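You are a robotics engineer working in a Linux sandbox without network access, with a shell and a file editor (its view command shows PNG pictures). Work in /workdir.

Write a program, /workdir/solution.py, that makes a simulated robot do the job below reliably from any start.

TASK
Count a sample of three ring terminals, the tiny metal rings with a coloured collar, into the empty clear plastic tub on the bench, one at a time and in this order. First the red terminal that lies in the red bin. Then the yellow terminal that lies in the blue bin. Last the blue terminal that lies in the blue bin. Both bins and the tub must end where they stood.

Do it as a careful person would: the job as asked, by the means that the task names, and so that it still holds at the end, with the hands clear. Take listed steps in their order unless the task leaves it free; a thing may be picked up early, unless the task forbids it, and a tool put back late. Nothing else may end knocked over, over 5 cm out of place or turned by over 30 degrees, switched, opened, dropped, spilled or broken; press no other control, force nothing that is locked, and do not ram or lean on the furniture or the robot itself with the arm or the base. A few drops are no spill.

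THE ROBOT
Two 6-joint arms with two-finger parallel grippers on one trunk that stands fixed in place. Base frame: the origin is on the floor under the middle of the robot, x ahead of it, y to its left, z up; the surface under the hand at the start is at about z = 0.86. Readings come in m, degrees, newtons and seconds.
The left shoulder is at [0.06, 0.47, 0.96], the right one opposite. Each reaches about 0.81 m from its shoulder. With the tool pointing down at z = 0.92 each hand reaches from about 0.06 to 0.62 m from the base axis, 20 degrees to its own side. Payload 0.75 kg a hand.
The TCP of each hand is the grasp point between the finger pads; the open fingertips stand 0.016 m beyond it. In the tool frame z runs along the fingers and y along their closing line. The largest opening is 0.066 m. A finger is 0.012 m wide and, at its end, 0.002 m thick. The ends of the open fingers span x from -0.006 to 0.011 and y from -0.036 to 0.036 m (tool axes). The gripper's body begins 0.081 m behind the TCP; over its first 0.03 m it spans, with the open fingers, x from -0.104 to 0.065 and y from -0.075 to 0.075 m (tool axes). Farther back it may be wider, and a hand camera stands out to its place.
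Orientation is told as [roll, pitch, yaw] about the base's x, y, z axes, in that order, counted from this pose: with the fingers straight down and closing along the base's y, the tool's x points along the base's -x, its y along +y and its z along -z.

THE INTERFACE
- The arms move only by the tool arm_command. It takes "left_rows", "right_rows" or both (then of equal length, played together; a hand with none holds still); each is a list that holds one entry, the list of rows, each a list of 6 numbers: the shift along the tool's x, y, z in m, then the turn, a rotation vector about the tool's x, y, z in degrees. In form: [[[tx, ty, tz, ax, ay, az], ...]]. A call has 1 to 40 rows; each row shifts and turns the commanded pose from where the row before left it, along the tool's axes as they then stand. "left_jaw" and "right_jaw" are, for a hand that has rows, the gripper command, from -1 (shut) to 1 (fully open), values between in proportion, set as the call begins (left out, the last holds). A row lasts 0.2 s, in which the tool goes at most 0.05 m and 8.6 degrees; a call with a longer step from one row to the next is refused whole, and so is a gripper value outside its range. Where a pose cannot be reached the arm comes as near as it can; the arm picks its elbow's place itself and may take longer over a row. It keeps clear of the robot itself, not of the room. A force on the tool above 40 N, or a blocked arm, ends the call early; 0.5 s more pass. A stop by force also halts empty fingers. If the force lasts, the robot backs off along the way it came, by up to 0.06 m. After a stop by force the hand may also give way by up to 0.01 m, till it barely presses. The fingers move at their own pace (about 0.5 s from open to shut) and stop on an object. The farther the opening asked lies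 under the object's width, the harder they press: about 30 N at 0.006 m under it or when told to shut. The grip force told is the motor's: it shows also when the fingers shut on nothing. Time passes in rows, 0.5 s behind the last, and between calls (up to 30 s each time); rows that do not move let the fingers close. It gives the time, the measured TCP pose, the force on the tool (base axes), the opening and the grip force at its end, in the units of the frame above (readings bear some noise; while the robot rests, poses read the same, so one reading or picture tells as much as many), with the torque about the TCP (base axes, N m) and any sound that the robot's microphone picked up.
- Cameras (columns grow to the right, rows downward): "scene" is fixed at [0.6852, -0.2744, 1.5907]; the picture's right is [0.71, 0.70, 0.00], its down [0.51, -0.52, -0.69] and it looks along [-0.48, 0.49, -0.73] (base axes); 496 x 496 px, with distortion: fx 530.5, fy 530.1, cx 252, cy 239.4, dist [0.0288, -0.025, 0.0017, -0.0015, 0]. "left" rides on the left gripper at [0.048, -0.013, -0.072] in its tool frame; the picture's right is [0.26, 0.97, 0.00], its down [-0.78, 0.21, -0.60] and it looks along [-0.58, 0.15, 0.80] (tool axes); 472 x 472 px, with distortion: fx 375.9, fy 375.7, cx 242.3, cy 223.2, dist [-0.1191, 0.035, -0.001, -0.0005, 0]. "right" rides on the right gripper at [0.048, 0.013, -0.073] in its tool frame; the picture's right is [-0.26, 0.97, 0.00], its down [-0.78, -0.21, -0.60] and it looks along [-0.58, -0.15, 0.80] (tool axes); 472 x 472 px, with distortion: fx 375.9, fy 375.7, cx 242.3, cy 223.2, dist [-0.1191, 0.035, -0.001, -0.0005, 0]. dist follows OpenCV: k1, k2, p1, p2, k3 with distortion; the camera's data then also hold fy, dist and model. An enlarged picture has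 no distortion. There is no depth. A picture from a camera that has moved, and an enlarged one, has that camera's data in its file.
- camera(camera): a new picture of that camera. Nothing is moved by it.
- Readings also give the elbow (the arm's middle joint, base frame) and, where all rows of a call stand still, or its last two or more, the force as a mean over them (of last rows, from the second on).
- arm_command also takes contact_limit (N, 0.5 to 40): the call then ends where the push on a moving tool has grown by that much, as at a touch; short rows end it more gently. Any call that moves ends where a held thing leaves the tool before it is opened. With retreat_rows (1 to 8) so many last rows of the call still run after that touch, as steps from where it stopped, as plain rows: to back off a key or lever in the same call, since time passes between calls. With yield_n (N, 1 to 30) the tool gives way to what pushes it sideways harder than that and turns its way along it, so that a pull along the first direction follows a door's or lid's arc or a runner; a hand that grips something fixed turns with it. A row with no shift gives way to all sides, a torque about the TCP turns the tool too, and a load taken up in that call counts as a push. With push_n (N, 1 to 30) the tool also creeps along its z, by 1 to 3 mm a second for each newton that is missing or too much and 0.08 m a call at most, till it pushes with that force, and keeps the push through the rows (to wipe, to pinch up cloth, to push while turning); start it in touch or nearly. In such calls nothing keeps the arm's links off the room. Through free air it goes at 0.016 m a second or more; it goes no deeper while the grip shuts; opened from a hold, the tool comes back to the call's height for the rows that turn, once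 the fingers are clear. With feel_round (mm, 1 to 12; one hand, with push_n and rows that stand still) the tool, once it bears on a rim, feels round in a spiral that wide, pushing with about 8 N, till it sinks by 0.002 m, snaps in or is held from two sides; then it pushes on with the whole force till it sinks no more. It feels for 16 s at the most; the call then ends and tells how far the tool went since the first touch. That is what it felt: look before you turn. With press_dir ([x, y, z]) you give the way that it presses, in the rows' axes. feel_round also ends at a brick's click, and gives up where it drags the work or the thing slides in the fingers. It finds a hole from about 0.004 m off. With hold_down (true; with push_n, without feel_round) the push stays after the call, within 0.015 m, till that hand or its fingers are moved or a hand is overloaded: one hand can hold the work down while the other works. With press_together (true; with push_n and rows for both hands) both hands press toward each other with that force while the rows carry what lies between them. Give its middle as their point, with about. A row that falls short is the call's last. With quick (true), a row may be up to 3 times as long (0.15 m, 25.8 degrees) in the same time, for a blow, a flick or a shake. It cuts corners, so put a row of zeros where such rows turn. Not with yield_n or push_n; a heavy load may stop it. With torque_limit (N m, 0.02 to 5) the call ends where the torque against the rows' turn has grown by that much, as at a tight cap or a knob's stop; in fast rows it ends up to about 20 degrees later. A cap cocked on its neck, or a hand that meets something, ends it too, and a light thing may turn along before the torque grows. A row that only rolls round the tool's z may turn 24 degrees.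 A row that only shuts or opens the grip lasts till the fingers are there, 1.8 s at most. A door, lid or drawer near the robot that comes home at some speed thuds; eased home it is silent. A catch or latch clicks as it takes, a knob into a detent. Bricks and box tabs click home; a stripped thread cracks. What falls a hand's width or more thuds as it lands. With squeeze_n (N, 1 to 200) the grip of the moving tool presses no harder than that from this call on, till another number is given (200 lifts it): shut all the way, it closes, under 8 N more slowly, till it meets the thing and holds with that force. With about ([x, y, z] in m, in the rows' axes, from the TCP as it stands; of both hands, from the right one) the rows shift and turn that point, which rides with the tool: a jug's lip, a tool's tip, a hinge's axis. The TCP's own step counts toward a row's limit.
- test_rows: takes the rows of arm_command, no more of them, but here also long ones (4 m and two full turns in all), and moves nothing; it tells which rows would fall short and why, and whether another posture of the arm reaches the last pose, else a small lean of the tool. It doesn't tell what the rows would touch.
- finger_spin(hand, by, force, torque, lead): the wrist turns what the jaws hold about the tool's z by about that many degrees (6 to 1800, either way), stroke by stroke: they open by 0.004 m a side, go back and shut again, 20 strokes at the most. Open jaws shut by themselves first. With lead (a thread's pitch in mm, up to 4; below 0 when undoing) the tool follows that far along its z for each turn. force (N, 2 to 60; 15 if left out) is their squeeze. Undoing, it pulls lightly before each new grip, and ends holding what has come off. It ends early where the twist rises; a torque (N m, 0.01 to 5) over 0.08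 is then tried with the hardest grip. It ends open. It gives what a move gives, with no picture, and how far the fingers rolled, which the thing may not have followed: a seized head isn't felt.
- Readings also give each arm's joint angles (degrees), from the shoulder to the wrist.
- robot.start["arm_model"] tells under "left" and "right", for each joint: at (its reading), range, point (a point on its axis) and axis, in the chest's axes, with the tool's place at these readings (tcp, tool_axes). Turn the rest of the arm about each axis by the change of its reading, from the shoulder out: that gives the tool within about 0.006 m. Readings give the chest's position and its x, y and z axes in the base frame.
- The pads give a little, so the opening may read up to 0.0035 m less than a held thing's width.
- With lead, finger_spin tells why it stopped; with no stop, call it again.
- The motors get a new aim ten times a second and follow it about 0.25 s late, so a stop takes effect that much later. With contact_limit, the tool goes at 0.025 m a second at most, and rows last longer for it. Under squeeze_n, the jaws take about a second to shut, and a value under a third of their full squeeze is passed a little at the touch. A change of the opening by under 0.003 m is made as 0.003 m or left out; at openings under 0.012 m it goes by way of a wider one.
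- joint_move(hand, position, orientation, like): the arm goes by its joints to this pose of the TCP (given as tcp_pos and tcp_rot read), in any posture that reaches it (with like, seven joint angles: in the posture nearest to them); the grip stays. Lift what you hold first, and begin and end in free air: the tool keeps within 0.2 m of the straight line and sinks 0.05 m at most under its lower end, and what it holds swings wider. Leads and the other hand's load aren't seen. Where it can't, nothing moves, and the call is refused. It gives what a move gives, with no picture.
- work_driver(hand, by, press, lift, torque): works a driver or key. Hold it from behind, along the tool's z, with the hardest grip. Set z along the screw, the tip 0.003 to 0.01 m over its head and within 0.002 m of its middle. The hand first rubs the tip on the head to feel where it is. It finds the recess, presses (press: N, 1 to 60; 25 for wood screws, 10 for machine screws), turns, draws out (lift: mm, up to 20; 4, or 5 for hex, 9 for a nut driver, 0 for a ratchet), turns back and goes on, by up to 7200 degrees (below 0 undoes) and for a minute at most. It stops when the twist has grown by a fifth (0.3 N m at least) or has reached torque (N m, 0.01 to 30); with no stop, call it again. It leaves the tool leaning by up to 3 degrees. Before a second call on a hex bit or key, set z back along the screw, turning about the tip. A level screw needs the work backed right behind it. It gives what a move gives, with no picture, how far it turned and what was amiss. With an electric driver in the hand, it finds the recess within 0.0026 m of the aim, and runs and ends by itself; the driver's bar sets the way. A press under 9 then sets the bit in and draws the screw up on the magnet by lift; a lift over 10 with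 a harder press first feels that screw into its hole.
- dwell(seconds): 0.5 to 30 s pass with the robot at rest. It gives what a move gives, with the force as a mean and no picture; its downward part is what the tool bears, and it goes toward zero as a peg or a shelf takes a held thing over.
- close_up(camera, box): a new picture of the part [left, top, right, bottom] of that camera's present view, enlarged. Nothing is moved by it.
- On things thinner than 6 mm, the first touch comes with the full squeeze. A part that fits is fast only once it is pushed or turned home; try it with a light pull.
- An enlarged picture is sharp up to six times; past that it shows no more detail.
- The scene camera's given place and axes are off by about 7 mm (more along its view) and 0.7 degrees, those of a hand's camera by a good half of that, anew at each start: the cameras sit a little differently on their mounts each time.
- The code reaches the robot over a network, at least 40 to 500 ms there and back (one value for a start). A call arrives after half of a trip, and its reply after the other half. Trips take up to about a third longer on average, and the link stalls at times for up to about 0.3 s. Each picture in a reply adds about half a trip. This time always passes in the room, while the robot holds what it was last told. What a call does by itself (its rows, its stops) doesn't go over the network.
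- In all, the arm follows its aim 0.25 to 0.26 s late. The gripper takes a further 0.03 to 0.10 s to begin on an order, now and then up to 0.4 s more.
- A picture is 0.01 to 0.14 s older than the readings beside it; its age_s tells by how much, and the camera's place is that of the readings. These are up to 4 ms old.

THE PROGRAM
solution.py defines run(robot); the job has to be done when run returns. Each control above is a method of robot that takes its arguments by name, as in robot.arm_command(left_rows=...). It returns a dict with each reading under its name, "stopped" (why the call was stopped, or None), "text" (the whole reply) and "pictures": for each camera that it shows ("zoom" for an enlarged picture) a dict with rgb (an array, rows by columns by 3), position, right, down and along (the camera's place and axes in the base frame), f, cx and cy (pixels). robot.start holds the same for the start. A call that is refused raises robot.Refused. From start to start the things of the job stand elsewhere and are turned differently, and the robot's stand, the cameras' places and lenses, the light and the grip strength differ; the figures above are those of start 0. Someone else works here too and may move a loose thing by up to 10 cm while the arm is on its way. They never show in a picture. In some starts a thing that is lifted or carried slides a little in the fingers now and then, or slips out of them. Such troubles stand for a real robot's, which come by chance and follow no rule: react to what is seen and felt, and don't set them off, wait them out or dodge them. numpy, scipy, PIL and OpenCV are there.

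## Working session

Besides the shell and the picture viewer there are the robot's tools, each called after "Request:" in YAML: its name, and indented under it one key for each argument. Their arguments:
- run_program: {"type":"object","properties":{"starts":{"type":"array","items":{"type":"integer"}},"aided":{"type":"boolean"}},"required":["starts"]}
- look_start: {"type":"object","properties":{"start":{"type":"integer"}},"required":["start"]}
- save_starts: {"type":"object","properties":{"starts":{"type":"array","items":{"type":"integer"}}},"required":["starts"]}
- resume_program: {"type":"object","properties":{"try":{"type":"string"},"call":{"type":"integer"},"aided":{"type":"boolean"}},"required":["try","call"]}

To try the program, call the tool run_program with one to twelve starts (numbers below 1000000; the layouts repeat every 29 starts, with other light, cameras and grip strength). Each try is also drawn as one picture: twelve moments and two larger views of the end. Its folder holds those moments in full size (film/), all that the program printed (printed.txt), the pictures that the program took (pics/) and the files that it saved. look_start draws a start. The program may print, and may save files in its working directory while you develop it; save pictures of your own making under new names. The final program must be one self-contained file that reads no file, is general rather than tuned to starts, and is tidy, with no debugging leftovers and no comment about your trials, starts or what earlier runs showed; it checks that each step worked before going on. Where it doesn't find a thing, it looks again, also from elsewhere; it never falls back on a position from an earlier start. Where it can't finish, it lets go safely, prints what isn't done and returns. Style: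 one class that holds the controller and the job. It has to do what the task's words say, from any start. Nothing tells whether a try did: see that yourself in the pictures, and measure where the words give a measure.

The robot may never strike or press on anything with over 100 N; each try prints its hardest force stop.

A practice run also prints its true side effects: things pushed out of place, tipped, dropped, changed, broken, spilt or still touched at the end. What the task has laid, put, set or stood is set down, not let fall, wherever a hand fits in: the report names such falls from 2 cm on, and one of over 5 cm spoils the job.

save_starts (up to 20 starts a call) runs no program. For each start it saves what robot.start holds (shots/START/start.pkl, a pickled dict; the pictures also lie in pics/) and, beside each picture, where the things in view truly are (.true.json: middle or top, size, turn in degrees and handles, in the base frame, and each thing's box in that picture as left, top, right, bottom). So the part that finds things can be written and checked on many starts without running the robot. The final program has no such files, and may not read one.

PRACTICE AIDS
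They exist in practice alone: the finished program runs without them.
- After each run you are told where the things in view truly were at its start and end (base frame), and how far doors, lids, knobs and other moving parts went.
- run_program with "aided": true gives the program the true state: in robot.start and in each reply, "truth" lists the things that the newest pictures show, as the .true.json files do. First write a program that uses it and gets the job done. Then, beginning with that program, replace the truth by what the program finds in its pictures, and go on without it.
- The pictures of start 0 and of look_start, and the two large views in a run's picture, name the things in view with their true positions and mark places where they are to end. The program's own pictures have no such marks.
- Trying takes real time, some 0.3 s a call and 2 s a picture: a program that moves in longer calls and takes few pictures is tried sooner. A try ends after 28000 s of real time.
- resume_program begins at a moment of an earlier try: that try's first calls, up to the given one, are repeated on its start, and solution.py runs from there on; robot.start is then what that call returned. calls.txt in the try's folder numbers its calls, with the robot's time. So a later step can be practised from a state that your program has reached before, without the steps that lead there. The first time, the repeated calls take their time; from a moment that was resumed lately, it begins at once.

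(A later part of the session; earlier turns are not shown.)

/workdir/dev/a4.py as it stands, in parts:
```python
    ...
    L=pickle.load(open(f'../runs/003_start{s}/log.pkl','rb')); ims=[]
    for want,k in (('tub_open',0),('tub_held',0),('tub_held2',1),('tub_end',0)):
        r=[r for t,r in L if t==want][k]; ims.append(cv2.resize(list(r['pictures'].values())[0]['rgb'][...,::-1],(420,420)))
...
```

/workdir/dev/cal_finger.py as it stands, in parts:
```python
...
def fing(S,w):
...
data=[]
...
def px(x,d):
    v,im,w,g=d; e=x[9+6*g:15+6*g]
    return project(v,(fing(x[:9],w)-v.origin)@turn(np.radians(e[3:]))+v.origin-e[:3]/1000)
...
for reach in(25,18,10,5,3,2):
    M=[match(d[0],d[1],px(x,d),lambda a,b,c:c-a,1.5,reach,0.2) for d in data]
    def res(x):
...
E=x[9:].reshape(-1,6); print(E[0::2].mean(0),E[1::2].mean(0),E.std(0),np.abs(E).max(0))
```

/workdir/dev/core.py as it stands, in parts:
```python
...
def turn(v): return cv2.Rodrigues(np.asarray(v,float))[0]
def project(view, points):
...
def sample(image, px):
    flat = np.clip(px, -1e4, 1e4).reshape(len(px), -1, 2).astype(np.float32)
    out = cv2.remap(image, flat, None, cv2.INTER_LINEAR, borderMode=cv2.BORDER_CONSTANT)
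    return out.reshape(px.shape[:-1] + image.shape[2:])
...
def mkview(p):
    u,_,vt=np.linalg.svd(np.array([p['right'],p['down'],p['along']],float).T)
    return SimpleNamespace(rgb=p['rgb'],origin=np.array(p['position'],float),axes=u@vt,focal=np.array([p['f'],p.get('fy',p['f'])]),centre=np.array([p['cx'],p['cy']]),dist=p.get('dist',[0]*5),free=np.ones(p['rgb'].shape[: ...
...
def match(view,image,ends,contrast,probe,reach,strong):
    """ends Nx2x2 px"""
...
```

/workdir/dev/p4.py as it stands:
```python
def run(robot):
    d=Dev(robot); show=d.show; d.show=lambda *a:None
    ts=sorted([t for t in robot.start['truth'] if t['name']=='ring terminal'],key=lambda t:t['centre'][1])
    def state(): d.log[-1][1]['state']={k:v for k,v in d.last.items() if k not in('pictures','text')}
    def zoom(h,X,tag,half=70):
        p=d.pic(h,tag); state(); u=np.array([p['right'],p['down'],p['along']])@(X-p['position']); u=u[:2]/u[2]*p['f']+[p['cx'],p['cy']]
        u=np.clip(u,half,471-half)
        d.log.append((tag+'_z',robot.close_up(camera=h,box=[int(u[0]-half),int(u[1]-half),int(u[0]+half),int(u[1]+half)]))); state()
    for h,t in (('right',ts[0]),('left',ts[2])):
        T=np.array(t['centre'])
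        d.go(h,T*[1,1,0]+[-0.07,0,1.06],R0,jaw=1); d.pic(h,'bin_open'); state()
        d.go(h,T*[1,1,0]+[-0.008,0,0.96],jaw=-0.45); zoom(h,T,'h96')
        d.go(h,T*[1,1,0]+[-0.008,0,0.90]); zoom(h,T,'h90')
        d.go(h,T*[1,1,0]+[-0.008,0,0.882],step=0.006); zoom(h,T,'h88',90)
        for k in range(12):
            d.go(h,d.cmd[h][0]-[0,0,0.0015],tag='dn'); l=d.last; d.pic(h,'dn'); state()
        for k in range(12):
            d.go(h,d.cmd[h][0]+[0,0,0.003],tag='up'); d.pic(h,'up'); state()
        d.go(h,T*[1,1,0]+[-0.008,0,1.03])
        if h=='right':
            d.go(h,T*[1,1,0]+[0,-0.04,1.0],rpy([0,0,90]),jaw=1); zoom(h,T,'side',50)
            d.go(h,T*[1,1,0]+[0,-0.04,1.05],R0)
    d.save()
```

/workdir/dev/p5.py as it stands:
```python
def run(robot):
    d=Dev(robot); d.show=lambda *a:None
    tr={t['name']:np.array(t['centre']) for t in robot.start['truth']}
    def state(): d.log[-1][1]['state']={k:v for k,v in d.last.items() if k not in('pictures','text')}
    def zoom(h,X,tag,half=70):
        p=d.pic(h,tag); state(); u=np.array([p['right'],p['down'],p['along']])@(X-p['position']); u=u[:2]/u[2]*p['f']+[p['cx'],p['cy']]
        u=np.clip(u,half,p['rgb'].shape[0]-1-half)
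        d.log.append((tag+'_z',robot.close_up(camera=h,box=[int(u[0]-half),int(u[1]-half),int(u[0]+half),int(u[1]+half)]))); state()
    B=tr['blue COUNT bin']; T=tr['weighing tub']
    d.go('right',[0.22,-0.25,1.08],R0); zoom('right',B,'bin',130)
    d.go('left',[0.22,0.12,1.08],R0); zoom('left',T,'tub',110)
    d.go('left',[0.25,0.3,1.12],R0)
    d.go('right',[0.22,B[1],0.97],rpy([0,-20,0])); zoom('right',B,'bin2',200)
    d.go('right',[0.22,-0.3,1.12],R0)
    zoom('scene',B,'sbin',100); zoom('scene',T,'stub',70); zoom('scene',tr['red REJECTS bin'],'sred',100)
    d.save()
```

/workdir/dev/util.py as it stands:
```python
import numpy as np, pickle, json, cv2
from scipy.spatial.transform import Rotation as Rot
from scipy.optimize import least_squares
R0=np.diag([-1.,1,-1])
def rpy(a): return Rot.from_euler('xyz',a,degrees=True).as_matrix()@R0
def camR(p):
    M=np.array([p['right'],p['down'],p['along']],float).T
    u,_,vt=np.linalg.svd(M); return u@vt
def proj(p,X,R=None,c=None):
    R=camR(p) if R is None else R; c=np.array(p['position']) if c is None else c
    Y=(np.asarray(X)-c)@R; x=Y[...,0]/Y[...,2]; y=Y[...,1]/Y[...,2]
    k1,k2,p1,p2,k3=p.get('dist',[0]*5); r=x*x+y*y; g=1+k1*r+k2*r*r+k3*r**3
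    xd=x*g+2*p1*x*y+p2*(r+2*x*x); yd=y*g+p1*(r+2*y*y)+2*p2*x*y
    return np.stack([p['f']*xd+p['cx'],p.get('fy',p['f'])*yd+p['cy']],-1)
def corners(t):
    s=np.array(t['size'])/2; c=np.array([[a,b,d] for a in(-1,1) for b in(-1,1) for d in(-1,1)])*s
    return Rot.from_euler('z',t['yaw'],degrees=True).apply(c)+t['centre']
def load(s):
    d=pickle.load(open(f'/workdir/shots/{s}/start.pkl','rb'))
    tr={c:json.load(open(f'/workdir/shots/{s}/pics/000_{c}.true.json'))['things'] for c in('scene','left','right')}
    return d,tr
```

```bash
cd /workdir/dev; sed -i 's/lambda a,b,c:c-a/lambda a,b,c:a-c/' cal_finger.py; cat >> cal_finger.py <<'E'
print(np.array([m[2].mean() for m in M]))
E
python3 cal_finger.py
```

```text
25 [ 8.06 -2.02 16.01  4.71 10.57  1.78 10.28  3.22  0.12] 0.2297201181399964 0.50454104
18 [ 8.22 -1.39 16.03  4.76 10.77  2.12  9.84  3.02 -0.07] 0.1453495682477225 0.5440359
10 [ 8.3  -1.3  15.98  4.76 10.72  2.17  9.59  2.87 -0.08] 0.15110324131780664 0.5420737
5 [ 8.31 -1.38 16.    4.88 10.28  2.08  8.52  2.36 -0.  ] 0.14060466999040042 0.5388484
3 [ 8.38 -1.26 16.    4.9  10.25  2.16  8.61  2.38 -0.03] 0.15859241105122837 0.5365039
2 [ 8.39 -1.25 16.    4.91 10.23  2.19  8.6   2.37 -0.03] 0.18550813891727552 0.5355853
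[-0.07  1.25  0.03 -0.04 -0.   -0.1 ] [ 0.36  0.54 -0.73  0.01 -0.    0.03] [2.82 2.64 3.46 0.19 0.15 0.22] [6.73 5.17 7.71 0.69 0.43 0.53]
[0.62 0.64 0.61 0.57 0.63 0.67 0.59 0.58 0.66 0.63 0.59 0.61 0.64 0.67 0.66 0.68 0.14 0.14 0.64 0.62 0.62 0.64 0.62 0.59 0.67 0.67 0.6  0.66 0.64 0.64 0.62 0.61 0.61 0.63 0.64 0.66 0.63 0.59 0.62
 0.68 0.4  0.4  0.38 0.37 0.34 0.32 0.42 0.34 0.42 0.39 0.6  0.59 0.39 0.38 0.39 0.36 0.57 0.53 0.45 0.37 0.44 0.4  0.42 0.36]
```

```bash
cd /workdir/dev; cat >> cal_finger.py <<'E'
print(E[16:18]); d8,_=load(8); print(d8['left_gripper_width'],d8['right_gripper_width'])
out=[]
for i in (16,17,18):
    im=np.ascontiguousarray(data[i][0].rgb[...,::-1])
    for u in px(x,data[i]).mean(1): cv2.circle(im,tuple(np.round(u).astype(int).tolist()),1,(0,255,0),-1)
    out.append(im[:330])
cv2.imwrite('../m.png',np.hstack(out))
E
python3 cal_finger.py | tail -3
```

```text
[[-1.87  2.6  -0.46 -0.04 -0.04 -0.05]
 [-0.05 -0.06 -6.88  0.07 -0.01 -0.13]]
0.0661 0.0661
```

View /workdir/m.png

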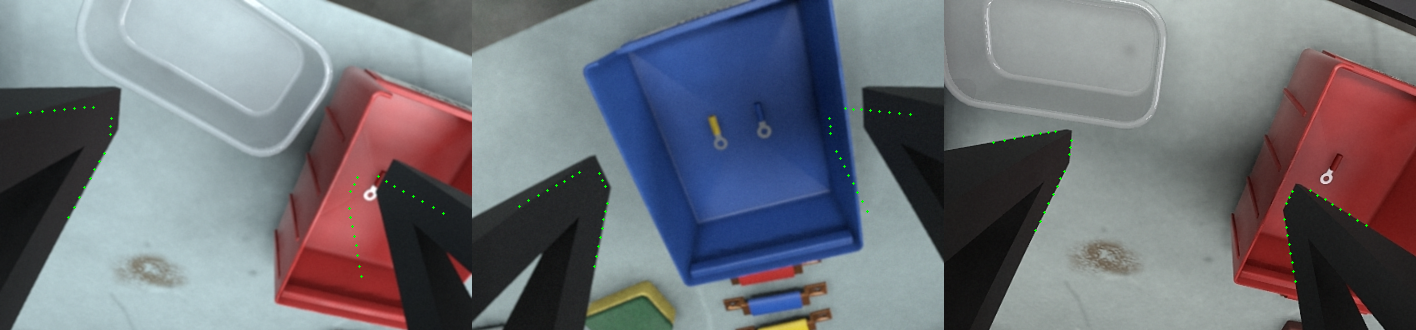

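```bash
cd /workdir/dev; cat > cal_f2.py <<'E'
exec(open('cal_finger.py').read().split("S0=np.array")[0])
S=np.array([8.39,-1.25,16,4.91,10.23,2.19,8.6,2.37,0.])
for i,(v,im,w,g) in enumerate(data[:40]):
    seg=fing(S,w); G=np.stack(np.meshgrid(*[np.arange(-21,22,1.5)/1000]*3),-1).reshape(-1,3)
    e=project(v,seg[None,::2]-G[:,None,None]); al=e[:,:,1]-e[:,:,0]; n=al[...,::-1]*[1,-1]/np.linalg.norm(al,axis=-1,keepdims=True); m=e.mean(2)
    sc=np.clip(sample(im,m-6*n)-sample(im,m+6*n),-.5,.5).mean(1); x=np.r_[G[sc.argmax()]*1000,0,0,0]
    px=lambda x:project(v,(seg-v.origin)@turn(np.radians(x[3:]))+v.origin-x[:3]/1000)
    for reach in(10,5,3):
        m=match(v,im,px(x),step_c,1.5,reach,0.2)
        f=least_squares(lambda x:np.r_[((px(x).mean(1)-m[0])*m[1]).sum(1)*np.sqrt(m[2])/max(reach/6,0.3),x/[5,5,5,.5,.5,.5]],x,loss='soft_l1'); x=f.x
    print(i//2,x,'%.2f %.2f'%(m[2].mean(),np.abs(f.fun).mean()),end='\n' if i%2 else ' | ')
E
python3 cal_f2.py
```

```text
0 [ 5.83  0.68 -4.58  0.16  0.18 -0.37] 0.62 0.17 | 0 [-0.93  3.9  -2.9  -0.11 -0.27 -0.02] 0.64 0.12
1 [-0.09 -4.14  5.34 -0.01  0.28  0.34] 0.61 0.20 | 1 [-0.05  0.58 -0.39  0.09 -0.06  0.24] 0.57 0.10
2 [-3.04  1.42  2.66 -0.06  0.01 -0.08] 0.63 0.12 | 2 [ 3.37  3.6  -0.48 -0.51 -0.01  0.38] 0.67 0.14
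3 [-2.58  1.99 -1.2  -0.08 -0.   -0.47] 0.59 0.13 | 3 [-1.91 -1.17  3.33  0.06  0.05  0.03] 0.58 0.12
4 [-3.32  2.36  3.47  0.07  0.01  0.05] 0.66 0.18 | 4 [ 3.97 -1.84 -1.35 -0.31 -0.2  -0.1 ] 0.63 0.20
5 [-4.26  0.93  4.08 -0.05 -0.21  0.35] 0.59 0.20 | 5 [ 0.29 -4.82  1.48  0.07 -0.09  0.09] 0.61 0.12
6 [ 1.25 -2.28  1.97 -0.12  0.12  0.02] 0.64 0.14 | 6 [ 2.3   0.4  -6.2   0.01 -0.05 -0.01] 0.67 0.11
7 [ 0.69  1.43 -2.8  -0.27 -0.23 -0.32] 0.66 0.17 | 7 [-2.56  2.25 -0.76  0.14 -0.34 -0.06] 0.68 0.16
8 [-9.37 -0.91  6.19 -0.08 -0.1  -0.19] 0.56 0.21 | 8 [-7.23 -5.46  3.29  0.26 -0.03  0.24] 0.57 0.18
9 [ 6.78 -0.03 -7.78 -0.07 -0.01  0.13] 0.64 0.16 | 9 [ 1.68 -1.56 -5.71  0.08  0.25  0.01] 0.62 0.15
10 [ 0.76 -1.69 -4.22  0.02  0.11 -0.49] 0.62 0.20 | 10 [-3.14 -3.46 -1.72  0.01 -0.29  0.43] 0.64 0.17
11 [-0.96  1.29  0.75 -0.48 -0.   -0.15] 0.62 0.15 | 11 [ 0.6   1.02  0.91 -0.12  0.18  0.01] 0.59 0.12
12 [ 1.43  3.47 -4.57 -0.36  0.01 -0.02] 0.67 0.15 | 12 [ 0.25 -2.7  -0.38  0.2   0.13  0.14] 0.67 0.11
13 [-1.62  2.16  5.53 -0.09  0.03  0.07] 0.60 0.14 | 13 [ 3.34  4.68 -0.08 -0.08  0.07 -0.05] 0.66 0.10
14 [ 0.36 -0.58  3.94  0.13 -0.06 -0.39] 0.64 0.14 | 14 [-0.46 -4.57  5.44  0.24 -0.17  0.01] 0.64 0.16
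15 [-1.78  4.16 -0.89 -0.15 -0.16 -0.25] 0.62 0.18 | 15 [ 4.91  3.74 -4.65  0.21 -0.03 -0.08] 0.61 0.20
16 [-3.41  4.67 -0.54  0.05 -0.32 -0.27] 0.61 0.17 | 16 [-1.42  2.44  2.19  0.26  0.17  0.05] 0.63 0.21
17 [ 6.07 -1.74 -3.76 -0.06 -0.13  0.09] 0.64 0.15 | 17 [-2.83  3.02  1.64 -0.08  0.05 -0.01] 0.66 0.15
18 [ 2.2   1.64  3.96 -0.39  0.14 -0.41] 0.63 0.31 | 18 [-2.    5.24  1.98  0.33 -0.11 -0.22] 0.59 0.16
19 [-3.31  4.05 -1.27 -0.11  0.06 -0.49] 0.62 0.19 | 19 [ 2.93  0.77 -1.22 -0.23  0.27  0.04] 0.68 0.13
```

```bash
cd /workdir/dev; cat > ds.py <<'E'
from util import *
from core import *
import glob,os
np.set_printoptions(precision=2,suppress=True,linewidth=200)
def fing(w):
    out=[]
    for s in(1,-1):
        f=lambda x,y,z:np.array([x,s*(w*500+y),z])/1000
        for a,b,n in((f(13.3,12.4,-8),f(8.8,3.0,14),8),(f(7,0,16),f(0.2,0,16),3),(f(-1.9,.2,14),f(-9.85,2.4,-8),8)):
            P=np.linspace(a,b,n+1); sg=np.stack([P[:-1],P[1:]],1); out.append(sg if s>0 else sg[:,::-1])
    return np.concatenate(out)
def calib(p,st,h):
    v=mkview(p); R=rpy(st[h+'_tcp_rot']); v.origin=R.T@(v.origin-st[h+'_tcp_pos']); v.axes=R.T@v.axes
    im=np.log(cv2.GaussianBlur(p['rgb'].astype(np.float32),(0,0),0.8).max(2)+30)
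    seg=fing(st[h+'_gripper_width']); G=np.stack(np.meshgrid(*[np.arange(-15,16,1.5)/1000]*3),-1).reshape(-1,3)
    e=project(v,seg[None,::2]-G[:,None,None]); al=e[:,:,1]-e[:,:,0]; n=al[...,::-1]*[1,-1]/np.linalg.norm(al,axis=-1,keepdims=True); m=e.mean(2)
    sc=np.clip(sample(im,m-6*n)-sample(im,m+6*n),-.5,.5).mean(1); x=np.r_[G[sc.argmax()]*1000,0,0,0]
    px=lambda x:project(v,(seg-v.origin)@turn(np.radians(x[3:]))+v.origin-x[:3]/1000)
    for reach in(10,5,3):
        m=match(v,im,px(x),step_c,1.5,reach,0.2)
        f=least_squares(lambda x:np.r_[((px(x).mean(1)-m[0])*m[1]).sum(1)*np.sqrt(m[2])/max(reach/6,0.3),x/[5,5,5,.5,.5,.5]],x,loss='soft_l1'); x=f.x
    return x
FING=np.array([[16,-1.3,8.4,0,2.2],[-8,-10,13.5,2.4,12.5],[-25,-17,21,4,21],[-40,-23,27,5.5,26],[-52,-25,30,7,27],[-72,-19,20,7,27]])/1000
def handview(p,st,h,cal):
    v=mkview(p); R=rpy(st[h+'_tcp_rot']); t=np.array(st[h+'_tcp_pos'])
    v.origin=v.origin+R@cal[:3]/1000; v.axes=turn(R@np.radians(cal[3:]))@v.axes; v.pivot=t+R@[0.0035,0,0.016]; v.tool=R
    w=st[h+'_gripper_width']
    for s in(1,-1):
        P=np.array([[x,s*(w/2+y),z] for z,x0,x1,y0,y1 in FING for x in(x0,x1) for y in(y0,y1)])
        hull=cv2.convexHull(project(v,t+P@R.T).astype(np.int32)); cv2.fillConvexPoly(v.free,hull,0); cv2.polylines(v.free,[hull],True,0,5)
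    return v
def sceneview(p):
    v=mkview(p); v.pivot=v.origin.copy(); return v
def dataset():
    if os.path.exists('ds.pkl'): return pickle.load(open('ds.pkl','rb'))
    out=[]
    for s in range(20):
        d,tr=load(s); truth=sum(tr.values(),[]); cal={h:calib(d['pictures'][h],d,h) for h in('left','right')}
        out.append((s,'start','scene',sceneview(d['pictures']['scene']),truth))
        for h in cal: out.append((s,'start',h,handview(d['pictures'][h],d,h,cal[h]),truth))
        for f in glob.glob(f'../runs/00[2356]_start{s}/log.pkl'):
            L=pickle.load(open(f,'rb')); st=None; cam=None
            for t,r in L[1:]:
                if 'left_tcp_pos' in r: st=r
                for c,p in r.get('pictures',{}).items():
                    if c!='zoom': cam=c
                    if t in('dn','up') and '005' not in f: continue
                    out.append((s,f[8:11]+t,cam,sceneview(p) if cam=='scene' else handview(p,st,cam,cal[cam]),r.get('truth') or []))
    for o in out: o[3].free=o[3].free.astype(np.uint8)
    pickle.dump(out,open('ds.pkl','wb')); return out
def posed(v,x,P):
    """x: x y yaw z tx ty"""
    W=P@turn([0,0,x[2]]).T+[x[0],x[1],x[3]]
    return (W-v.pivot)@turn([x[4],x[5],0])+v.pivot
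E
cat > cal_bin.py <<'E'
from ds import *
from scipy.sparse import lil_matrix
D=dataset(); print(len(D))
def tint(rgb,c):
    f=cv2.GaussianBlur(rgb.astype(np.float32),(0,0),0.7); r,g,b=cv2.split(f)
    return (r-g)/(r+g+30) if c=='red' else (b-r)/(b+r+30)
def bincorners(S):
    a,b,a0,b0,hf,af,H=S/1000
    return np.array([[x*p,y*q,z] for p,q,z in((a,b,H),(a0,b0,0)) for x,y in((-1,-1),(1,-1),(1,1),(-1,1))]+[[-af,-0.06,hf],[-af,0.06,hf]])
def edges(v,x,S):
    C=bincorners(S); cam=(posed(v,x,C[:8])-v.origin)@v.axes
    if cam[:,2].min()<0.01: return []
    hull=cv2.convexHull((cam[:,:2]/cam[:,2:]).astype(np.float32),returnPoints=False,clockwise=True)[:,0]
    E=[]
    for i,j in zip(hull,np.roll(hull,-1)):
        E.append({(0,3):(8,9),(3,0):(9,8)}.get((i,j),(i,j)))
    return E
def segs(S,E):
    C=bincorners(S); t=np.linspace(.06,.94,11)[:,None]; out=[]
    for i,j in E: P=C[i]+t*(C[j]-C[i]); out.append(np.stack([P[:-1],P[1:]],1))
    return np.concatenate(out)
items=[]
for s,tag,cam,v,tr in D:
    if not(tag=='start' or tag.endswith(('bin_open','sbin_z','sred_z','bin','bin2'))): continue
    if tag.startswith('003') and s in(4,5,6,8): continue
    for c,n in(('red','red REJECTS bin'),('blue','blue COUNT bin')):
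        if cam!='scene' and (cam=='left')!=(c=='red'): continue
        t=[t for t in tr if t['name']==n]
        if t: v.free=v.free.astype(np.float32); items.append((v,tint(v.rgb,c),np.array([*t[0]['centre'][:2],np.radians(t[0]['yaw']+90),0.86,0,0]),cam,s,tag))
S0=np.array([95,75,93,73,50,94,90.]); N=len(items); X=np.array([i[2] for i in items]); S=S0.copy()
sig=lambda cam:np.array([.01,.01,.03,.008,.008,.008]) if cam=='scene' else np.array([.008,.008,.06,.003,.06,.06])
def obs(k,reach):
    v,im=items[k][:2]; E=edges(v,X[k],S); return E,match(v,im,project(v,posed(v,X[k],segs(S,E))),lambda a,b,c:c-a,1.5,reach,0.1)
def r1(k,x,S,E,m,reach):
    v=items[k][0]; return np.r_[((project(v,posed(v,x,segs(S,E))).mean(1)-m[0])*m[1]).sum(1)*np.sqrt(m[2])/max(reach/6,0.4),(x-items[k][2])/sig(items[k][3])]
for reach in(40,25,15,8,5,4,3,3):
    M=[obs(k,reach*(1 if items[k][3]!='scene' or reach<10 else .6)) for k in range(N)]
    if reach>10:
        for k in range(N): X[k]=least_squares(lambda x:r1(k,x,S,*M[k],reach),X[k],loss='cauchy',x_scale=sig('h')).x
        continue
    def res(z): return np.concatenate([r1(k,z[7+6*k:13+6*k],z[:7],*M[k],reach) for k in range(N)]+[(z[:7]-S0)/[1,.05,5,5,10,5,.05]])
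    sp=lil_matrix((len(res(np.r_[S,X.ravel()])),7+6*N)); sp[:,:7]=1; o=0
    for k in range(N): n=len(M[k][1][0])+6; sp[o:o+n,7+6*k:13+6*k]=1; o+=n
    f=least_squares(res,np.r_[S,X.ravel()],loss='soft_l1',jac_sparsity=sp,x_scale=np.r_[np.ones(7),np.tile(sig('h')/5,N)],max_nfev=8); S=f.x[:7]; X=f.x[7:].reshape(-1,6)
    print(reach,S,np.median(np.abs(f.fun)),np.mean([m[1][2].sum()/m[1][3].sum() for m in M]))
for cam in('scene','left','right'):
    A=np.array([(X[k]-items[k][2])*[1e3,1e3,57.3,1e3,57.3,57.3] for k in range(N) if items[k][3]==cam]); print(cam,len(A),A.mean(0),A.std(0),np.abs(A).max(0))
for k in range(N):
    if items[k][3]!='scene' and items[k][4] in(0,1,2,3): print(items[k][3:],(X[k]-items[k][2])*[1e3,1e3,57.3,1e3,57.3,57.3],'%.2f %d'%(M[k][1][2].sum()/M[k][1][3].sum(),M[k][1][3].sum()))
E
time python3 cal_bin.py
```

```text
354
8 [93.04 74.25 89.68 70.93 51.27 93.83 90.  ] 0.20352981576279608 nan
5 [92.75 74.07 89.58 70.77 51.63 93.73 90.01] 0.2743943123412969 nan
4 [92.53 74.   89.68 70.56 51.39 93.85 90.03] 0.3076971558548259 nan
3 [92.26 73.85 89.76 70.23 50.84 94.03 90.16] 0.32297611823691763 nan
3 [92.22 73.85 89.96 70.16 50.3  94.26 90.06] 0.3194313189077129 nan
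scene 46 [-3.17  1.6  -0.18 -0.45  0.07  0.2 ] [10.27  6.36  0.3   8.55  0.38  0.65] [33.75 18.03  0.76 18.74  1.64  1.85]
left 25 [-0.4   2.02 -0.06 -1.48  0.2   0.84] [12.32  6.49  3.25  4.38  2.38  2.18] [30.56 15.8   7.87 15.26  6.11  6.05]
right 31 [ 0.66  0.95  0.82  1.3  -0.22  0.01] [8.18 6.64 2.25 3.56 2.23 1.82] [29.95 15.05  3.96 12.73  4.82  4.05]
('left', 0, 'start') [-0.55  8.91  1.62 -0.3  -3.66  4.69] 0.44 40
('right', 0, 'start') [ -0.5  -10.73   1.06   5.18  -1.93   2.87] 0.51 55
('right', 0, '005bin_open') [ 1.29 -1.97  1.74  0.61  1.66  1.94] 0.52 39
('left', 0, '005bin_open') [ 7.16  6.93 -0.68 -2.39 -6.11  2.15] 0.47 56
('left', 1, 'start') [-9.96 -0.71  2.31  7.71  1.68 -2.41] 0.39 31
('right', 1, 'start') [ 5.06 -2.53  0.97  1.16 -1.82 -0.53] 0.46 20
('left', 1, '003bin_open') [-8.06 -0.58  2.    0.36  2.13 -0.28] 0.51 36
('right', 1, '003bin_open') [-4.31  0.57  0.85  0.78 -1.3  -0.4 ] 0.50 34
('right', 1, '003bin_open') [-3.05  1.23  0.52  1.23 -0.85 -0.66] 0.50 42
('left', 2, 'start') [-9.32  0.82  3.36 -3.34  2.83 -0.85] 0.42 36
('right', 2, 'start') [-14.57  -2.99   3.8   -6.97  -4.82   1.82] 0.48 56
('left', 2, '003bin_open') [-7.63 -1.94  2.39 -0.66  3.4   0.87] 0.52 33
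('right', 2, '003bin_open') [-7.99  2.29  2.71  1.69 -3.26 -1.72] 0.52 31
('right', 2, '003bin_open') [-5.49  3.14  2.02  3.08 -2.75 -2.44] 0.54 37
('left', 3, 'start') [12.57 -5.11 -5.15  0.51  1.08  2.16] 0.29 36
('right', 3, 'start') [ 5.63  4.81  2.31  6.07 -1.35 -0.91] 0.46 53
('left', 3, '003bin_open') [-2.9  -8.55 -6.98  0.01  0.52  2.26] 0.53 38
('right', 3, '003bin_open') [-5.28  4.05  3.33 -0.23 -0.9   0.93] 0.49 34
('right', 3, '003bin_open') [-2.56  4.37  3.04  0.49 -0.84  0.53] 0.50 40/workdir/dev/cal_bin.py:45: RuntimeWarning: invalid value encountered in divide
  print(reach,S,np.median(np.abs(f.fun)),np.mean([m[1][2].sum()/m[1][3].sum() for m in M]))

real	0m16.291s
user	0m15.196s
sys	0m1.239s
```

```bash
cd /workdir/dev; cat > cal_tub.py <<'E'
from ds import *
from scipy.sparse import lil_matrix
D=dataset()
def rrect(a,b,r,z):
    P=[]
    for k,(sx,sy) in enumerate(((1,1),(-1,1),(-1,-1),(1,-1))):
        t=np.radians(90*k+np.linspace(0,90,4)); arc=np.stack([sx*(a-r)+r*np.cos(t),sy*(b-r)+r*np.sin(t),z+0*t],1)
        P.append(arc)
    out=[]
    for k in range(4):
        out.append(P[k][:-1]); out.append(np.linspace(P[k][-1],P[(k+1)%4][0],11 if k%2==0 else 5)[:-1])
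    P=np.concatenate(out); return np.stack([P,np.roll(P,-1,0)],1)/1000
def segs(S): return np.concatenate([rrect(*S[:4]),rrect(*S[4:])])
items=[]
for s,tag,cam,v,tr in D:
    if not((tag=='start' and cam=='scene') or tag.endswith(('tub_open','tub_z','tub_end','tub_held2'))): continue
    if tag.startswith('003') and s in(4,8) and cam=='right' and 'open' not in tag: continue
    t=[t for t in tr if 'tub' in t['name']]
    if t:
        v.free=v.free.astype(np.float32); im=np.log(cv2.GaussianBlur(v.rgb.astype(np.float32),(0,0),0.7).mean(2)+20)
        items.append((v,im,np.array([*t[0]['centre'][:2],np.radians(t[0]['yaw']),0.86,0,0]),cam,s,tag))
S0=np.array([79,43,20,60,68,33,14,3.]); N=len(items); X=np.array([i[2] for i in items]); S=S0.copy()
sig=lambda cam:np.array([.01,.01,.02,.008,.008,.008]) if cam=='scene' else np.array([.008,.008,.06,.002,.04,.04])
def obs(k,reach):
    v,im=items[k][:2]; W=posed(v,X[k],segs(S)); sc=v.focal[0]/((W.mean(1)-v.origin)@v.axes[:,2])
    return match(v,im,project(v,W),ridge_c,sc*0.003,sc*reach/1000,0.02),sc
def r1(k,x,S,m,sc,reach):
    v=items[k][0]; return np.r_[((project(v,posed(v,x,segs(S))).mean(1)-m[0])*m[1]).sum(1)/sc*1000*np.sqrt(m[2])/max(reach/6,0.5),(x-items[k][2])/sig(items[k][3])]
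for reach in(20,15,12,8,6,5,4,3,3):
    M=[obs(k,reach) for k in range(N)]
    if reach>7:
        for k in range(N): X[k]=least_squares(lambda x:r1(k,x,S,*M[k],reach),X[k],loss='cauchy',x_scale=sig('h')).x
        continue
    def res(z): return np.concatenate([r1(k,z[8+6*k:14+6*k],z[:8],*M[k],reach) for k in range(N)]+[(z[:8]-S0)/[1,1,5,.05,10,5,5,3]])
    sp=lil_matrix((len(res(np.r_[S,X.ravel()])),8+6*N)); sp[:,:8]=1; o=0
    for k in range(N): n=len(M[k][1])+6; sp[o:o+n,8+6*k:14+6*k]=1; o+=n
    f=least_squares(res,np.r_[S,X.ravel()],loss='soft_l1',jac_sparsity=sp,x_scale=np.r_[np.ones(8),np.tile(sig('h')/5,N)],max_nfev=8); S=f.x[:8]; X=f.x[8:].reshape(-1,6)
    print(reach,S,np.median(np.abs(f.fun)),np.mean([m[0][2].sum()/m[0][3].sum() for m in M]))
for cam in('scene','left','right'):
    A=np.array([(X[k]-items[k][2])*[1e3,1e3,57.3,1e3,57.3,57.3] for k in range(N) if items[k][3]==cam]); print(cam,len(A),A.mean(0),A.std(0),np.abs(A).max(0))
sc=np.array([m[0][2].sum()/m[0][3].sum() for m in M]); print(np.sort(sc)); out=[]
for k in list(np.argsort(sc)[:8])+list(np.argsort(sc)[[30,40,50,60]]):
    v=items[k][0]; im=np.ascontiguousarray(v.rgb[...,::-1]); U=project(v,posed(v,X[k],segs(S))).mean(1)
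    for u in U: cv2.circle(im,tuple(np.round(u).astype(int).tolist()),1,(0,0,255),-1)
    c=np.clip(U.mean(0),150,320).astype(int); im=np.ascontiguousarray(im[c[1]-150:c[1]+150,c[0]-150:c[0]+150]); cv2.putText(im,'%s %d %s %.2f'%(*items[k][3:],sc[k]),(3,12),0,.4,(0,255,255)); out.append(im)
cv2.imwrite('../m.png',np.vstack([np.hstack(out[i:i+4]) for i in(0,4,8)]))
E
time python3 cal_tub.py
```

```text
6 [77.96 42.01 21.3  60.   67.41 31.85 16.31  7.31] 0.15309053573155176 0.5175413313061046
5 [78.09 42.03 21.4  60.   67.41 31.56 16.54  8.18] 0.1591527465585756 0.5138808214350075
4 [78.13 42.08 21.45 60.   67.36 31.57 16.61  8.51] 0.1653524837827497 0.5130032563019333
3 [78.09 42.15 21.53 59.99 67.49 31.88 16.89  8.13] 0.15318525379228834 0.503229236751555
3 [77.98 42.12 21.52 59.99 67.55 32.09 17.04  7.63] 0.14267622964519178 0.5007797606734632
scene 21 [-7.72  9.57  0.11  1.7   0.59  0.4 ] [12.22 11.02  0.4  10.64  0.75  0.74] [44.17 35.14  0.7  18.25  2.61  2.53]
left 17 [ 0.14 -5.66  0.05  0.86 -1.46 -1.67] [ 9.56 21.12  1.99  8.05  6.5   2.92] [35.41 86.58  5.18 31.89 26.2   8.27]
right 26 [-0.48  8.27  0.99  1.59  1.55 -1.26] [ 5.71 15.97  2.02  8.39  5.14  2.78] [18.82 65.04  4.14 30.3  20.71  7.05]
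[0.27 0.29 0.3  0.3  0.31 0.33 0.33 0.34 0.35 0.36 0.36 0.36 0.36 0.37 0.38 0.38 0.39 0.4  0.4  0.4  0.41 0.41 0.41 0.42 0.47 0.47 0.49 0.49 0.49 0.5  0.5  0.51 0.51 0.53 0.53 0.54 0.54 0.55 0.55
 0.56 0.58 0.58 0.58 0.6  0.6  0.6  0.61 0.61 0.61 0.62 0.62 0.62 0.62 0.62 0.63 0.64 0.65 0.65 0.65 0.66 0.67 0.71 0.73 0.73]
real	0m19.786s
user	0m19.653s
sys	0m0.320s
```

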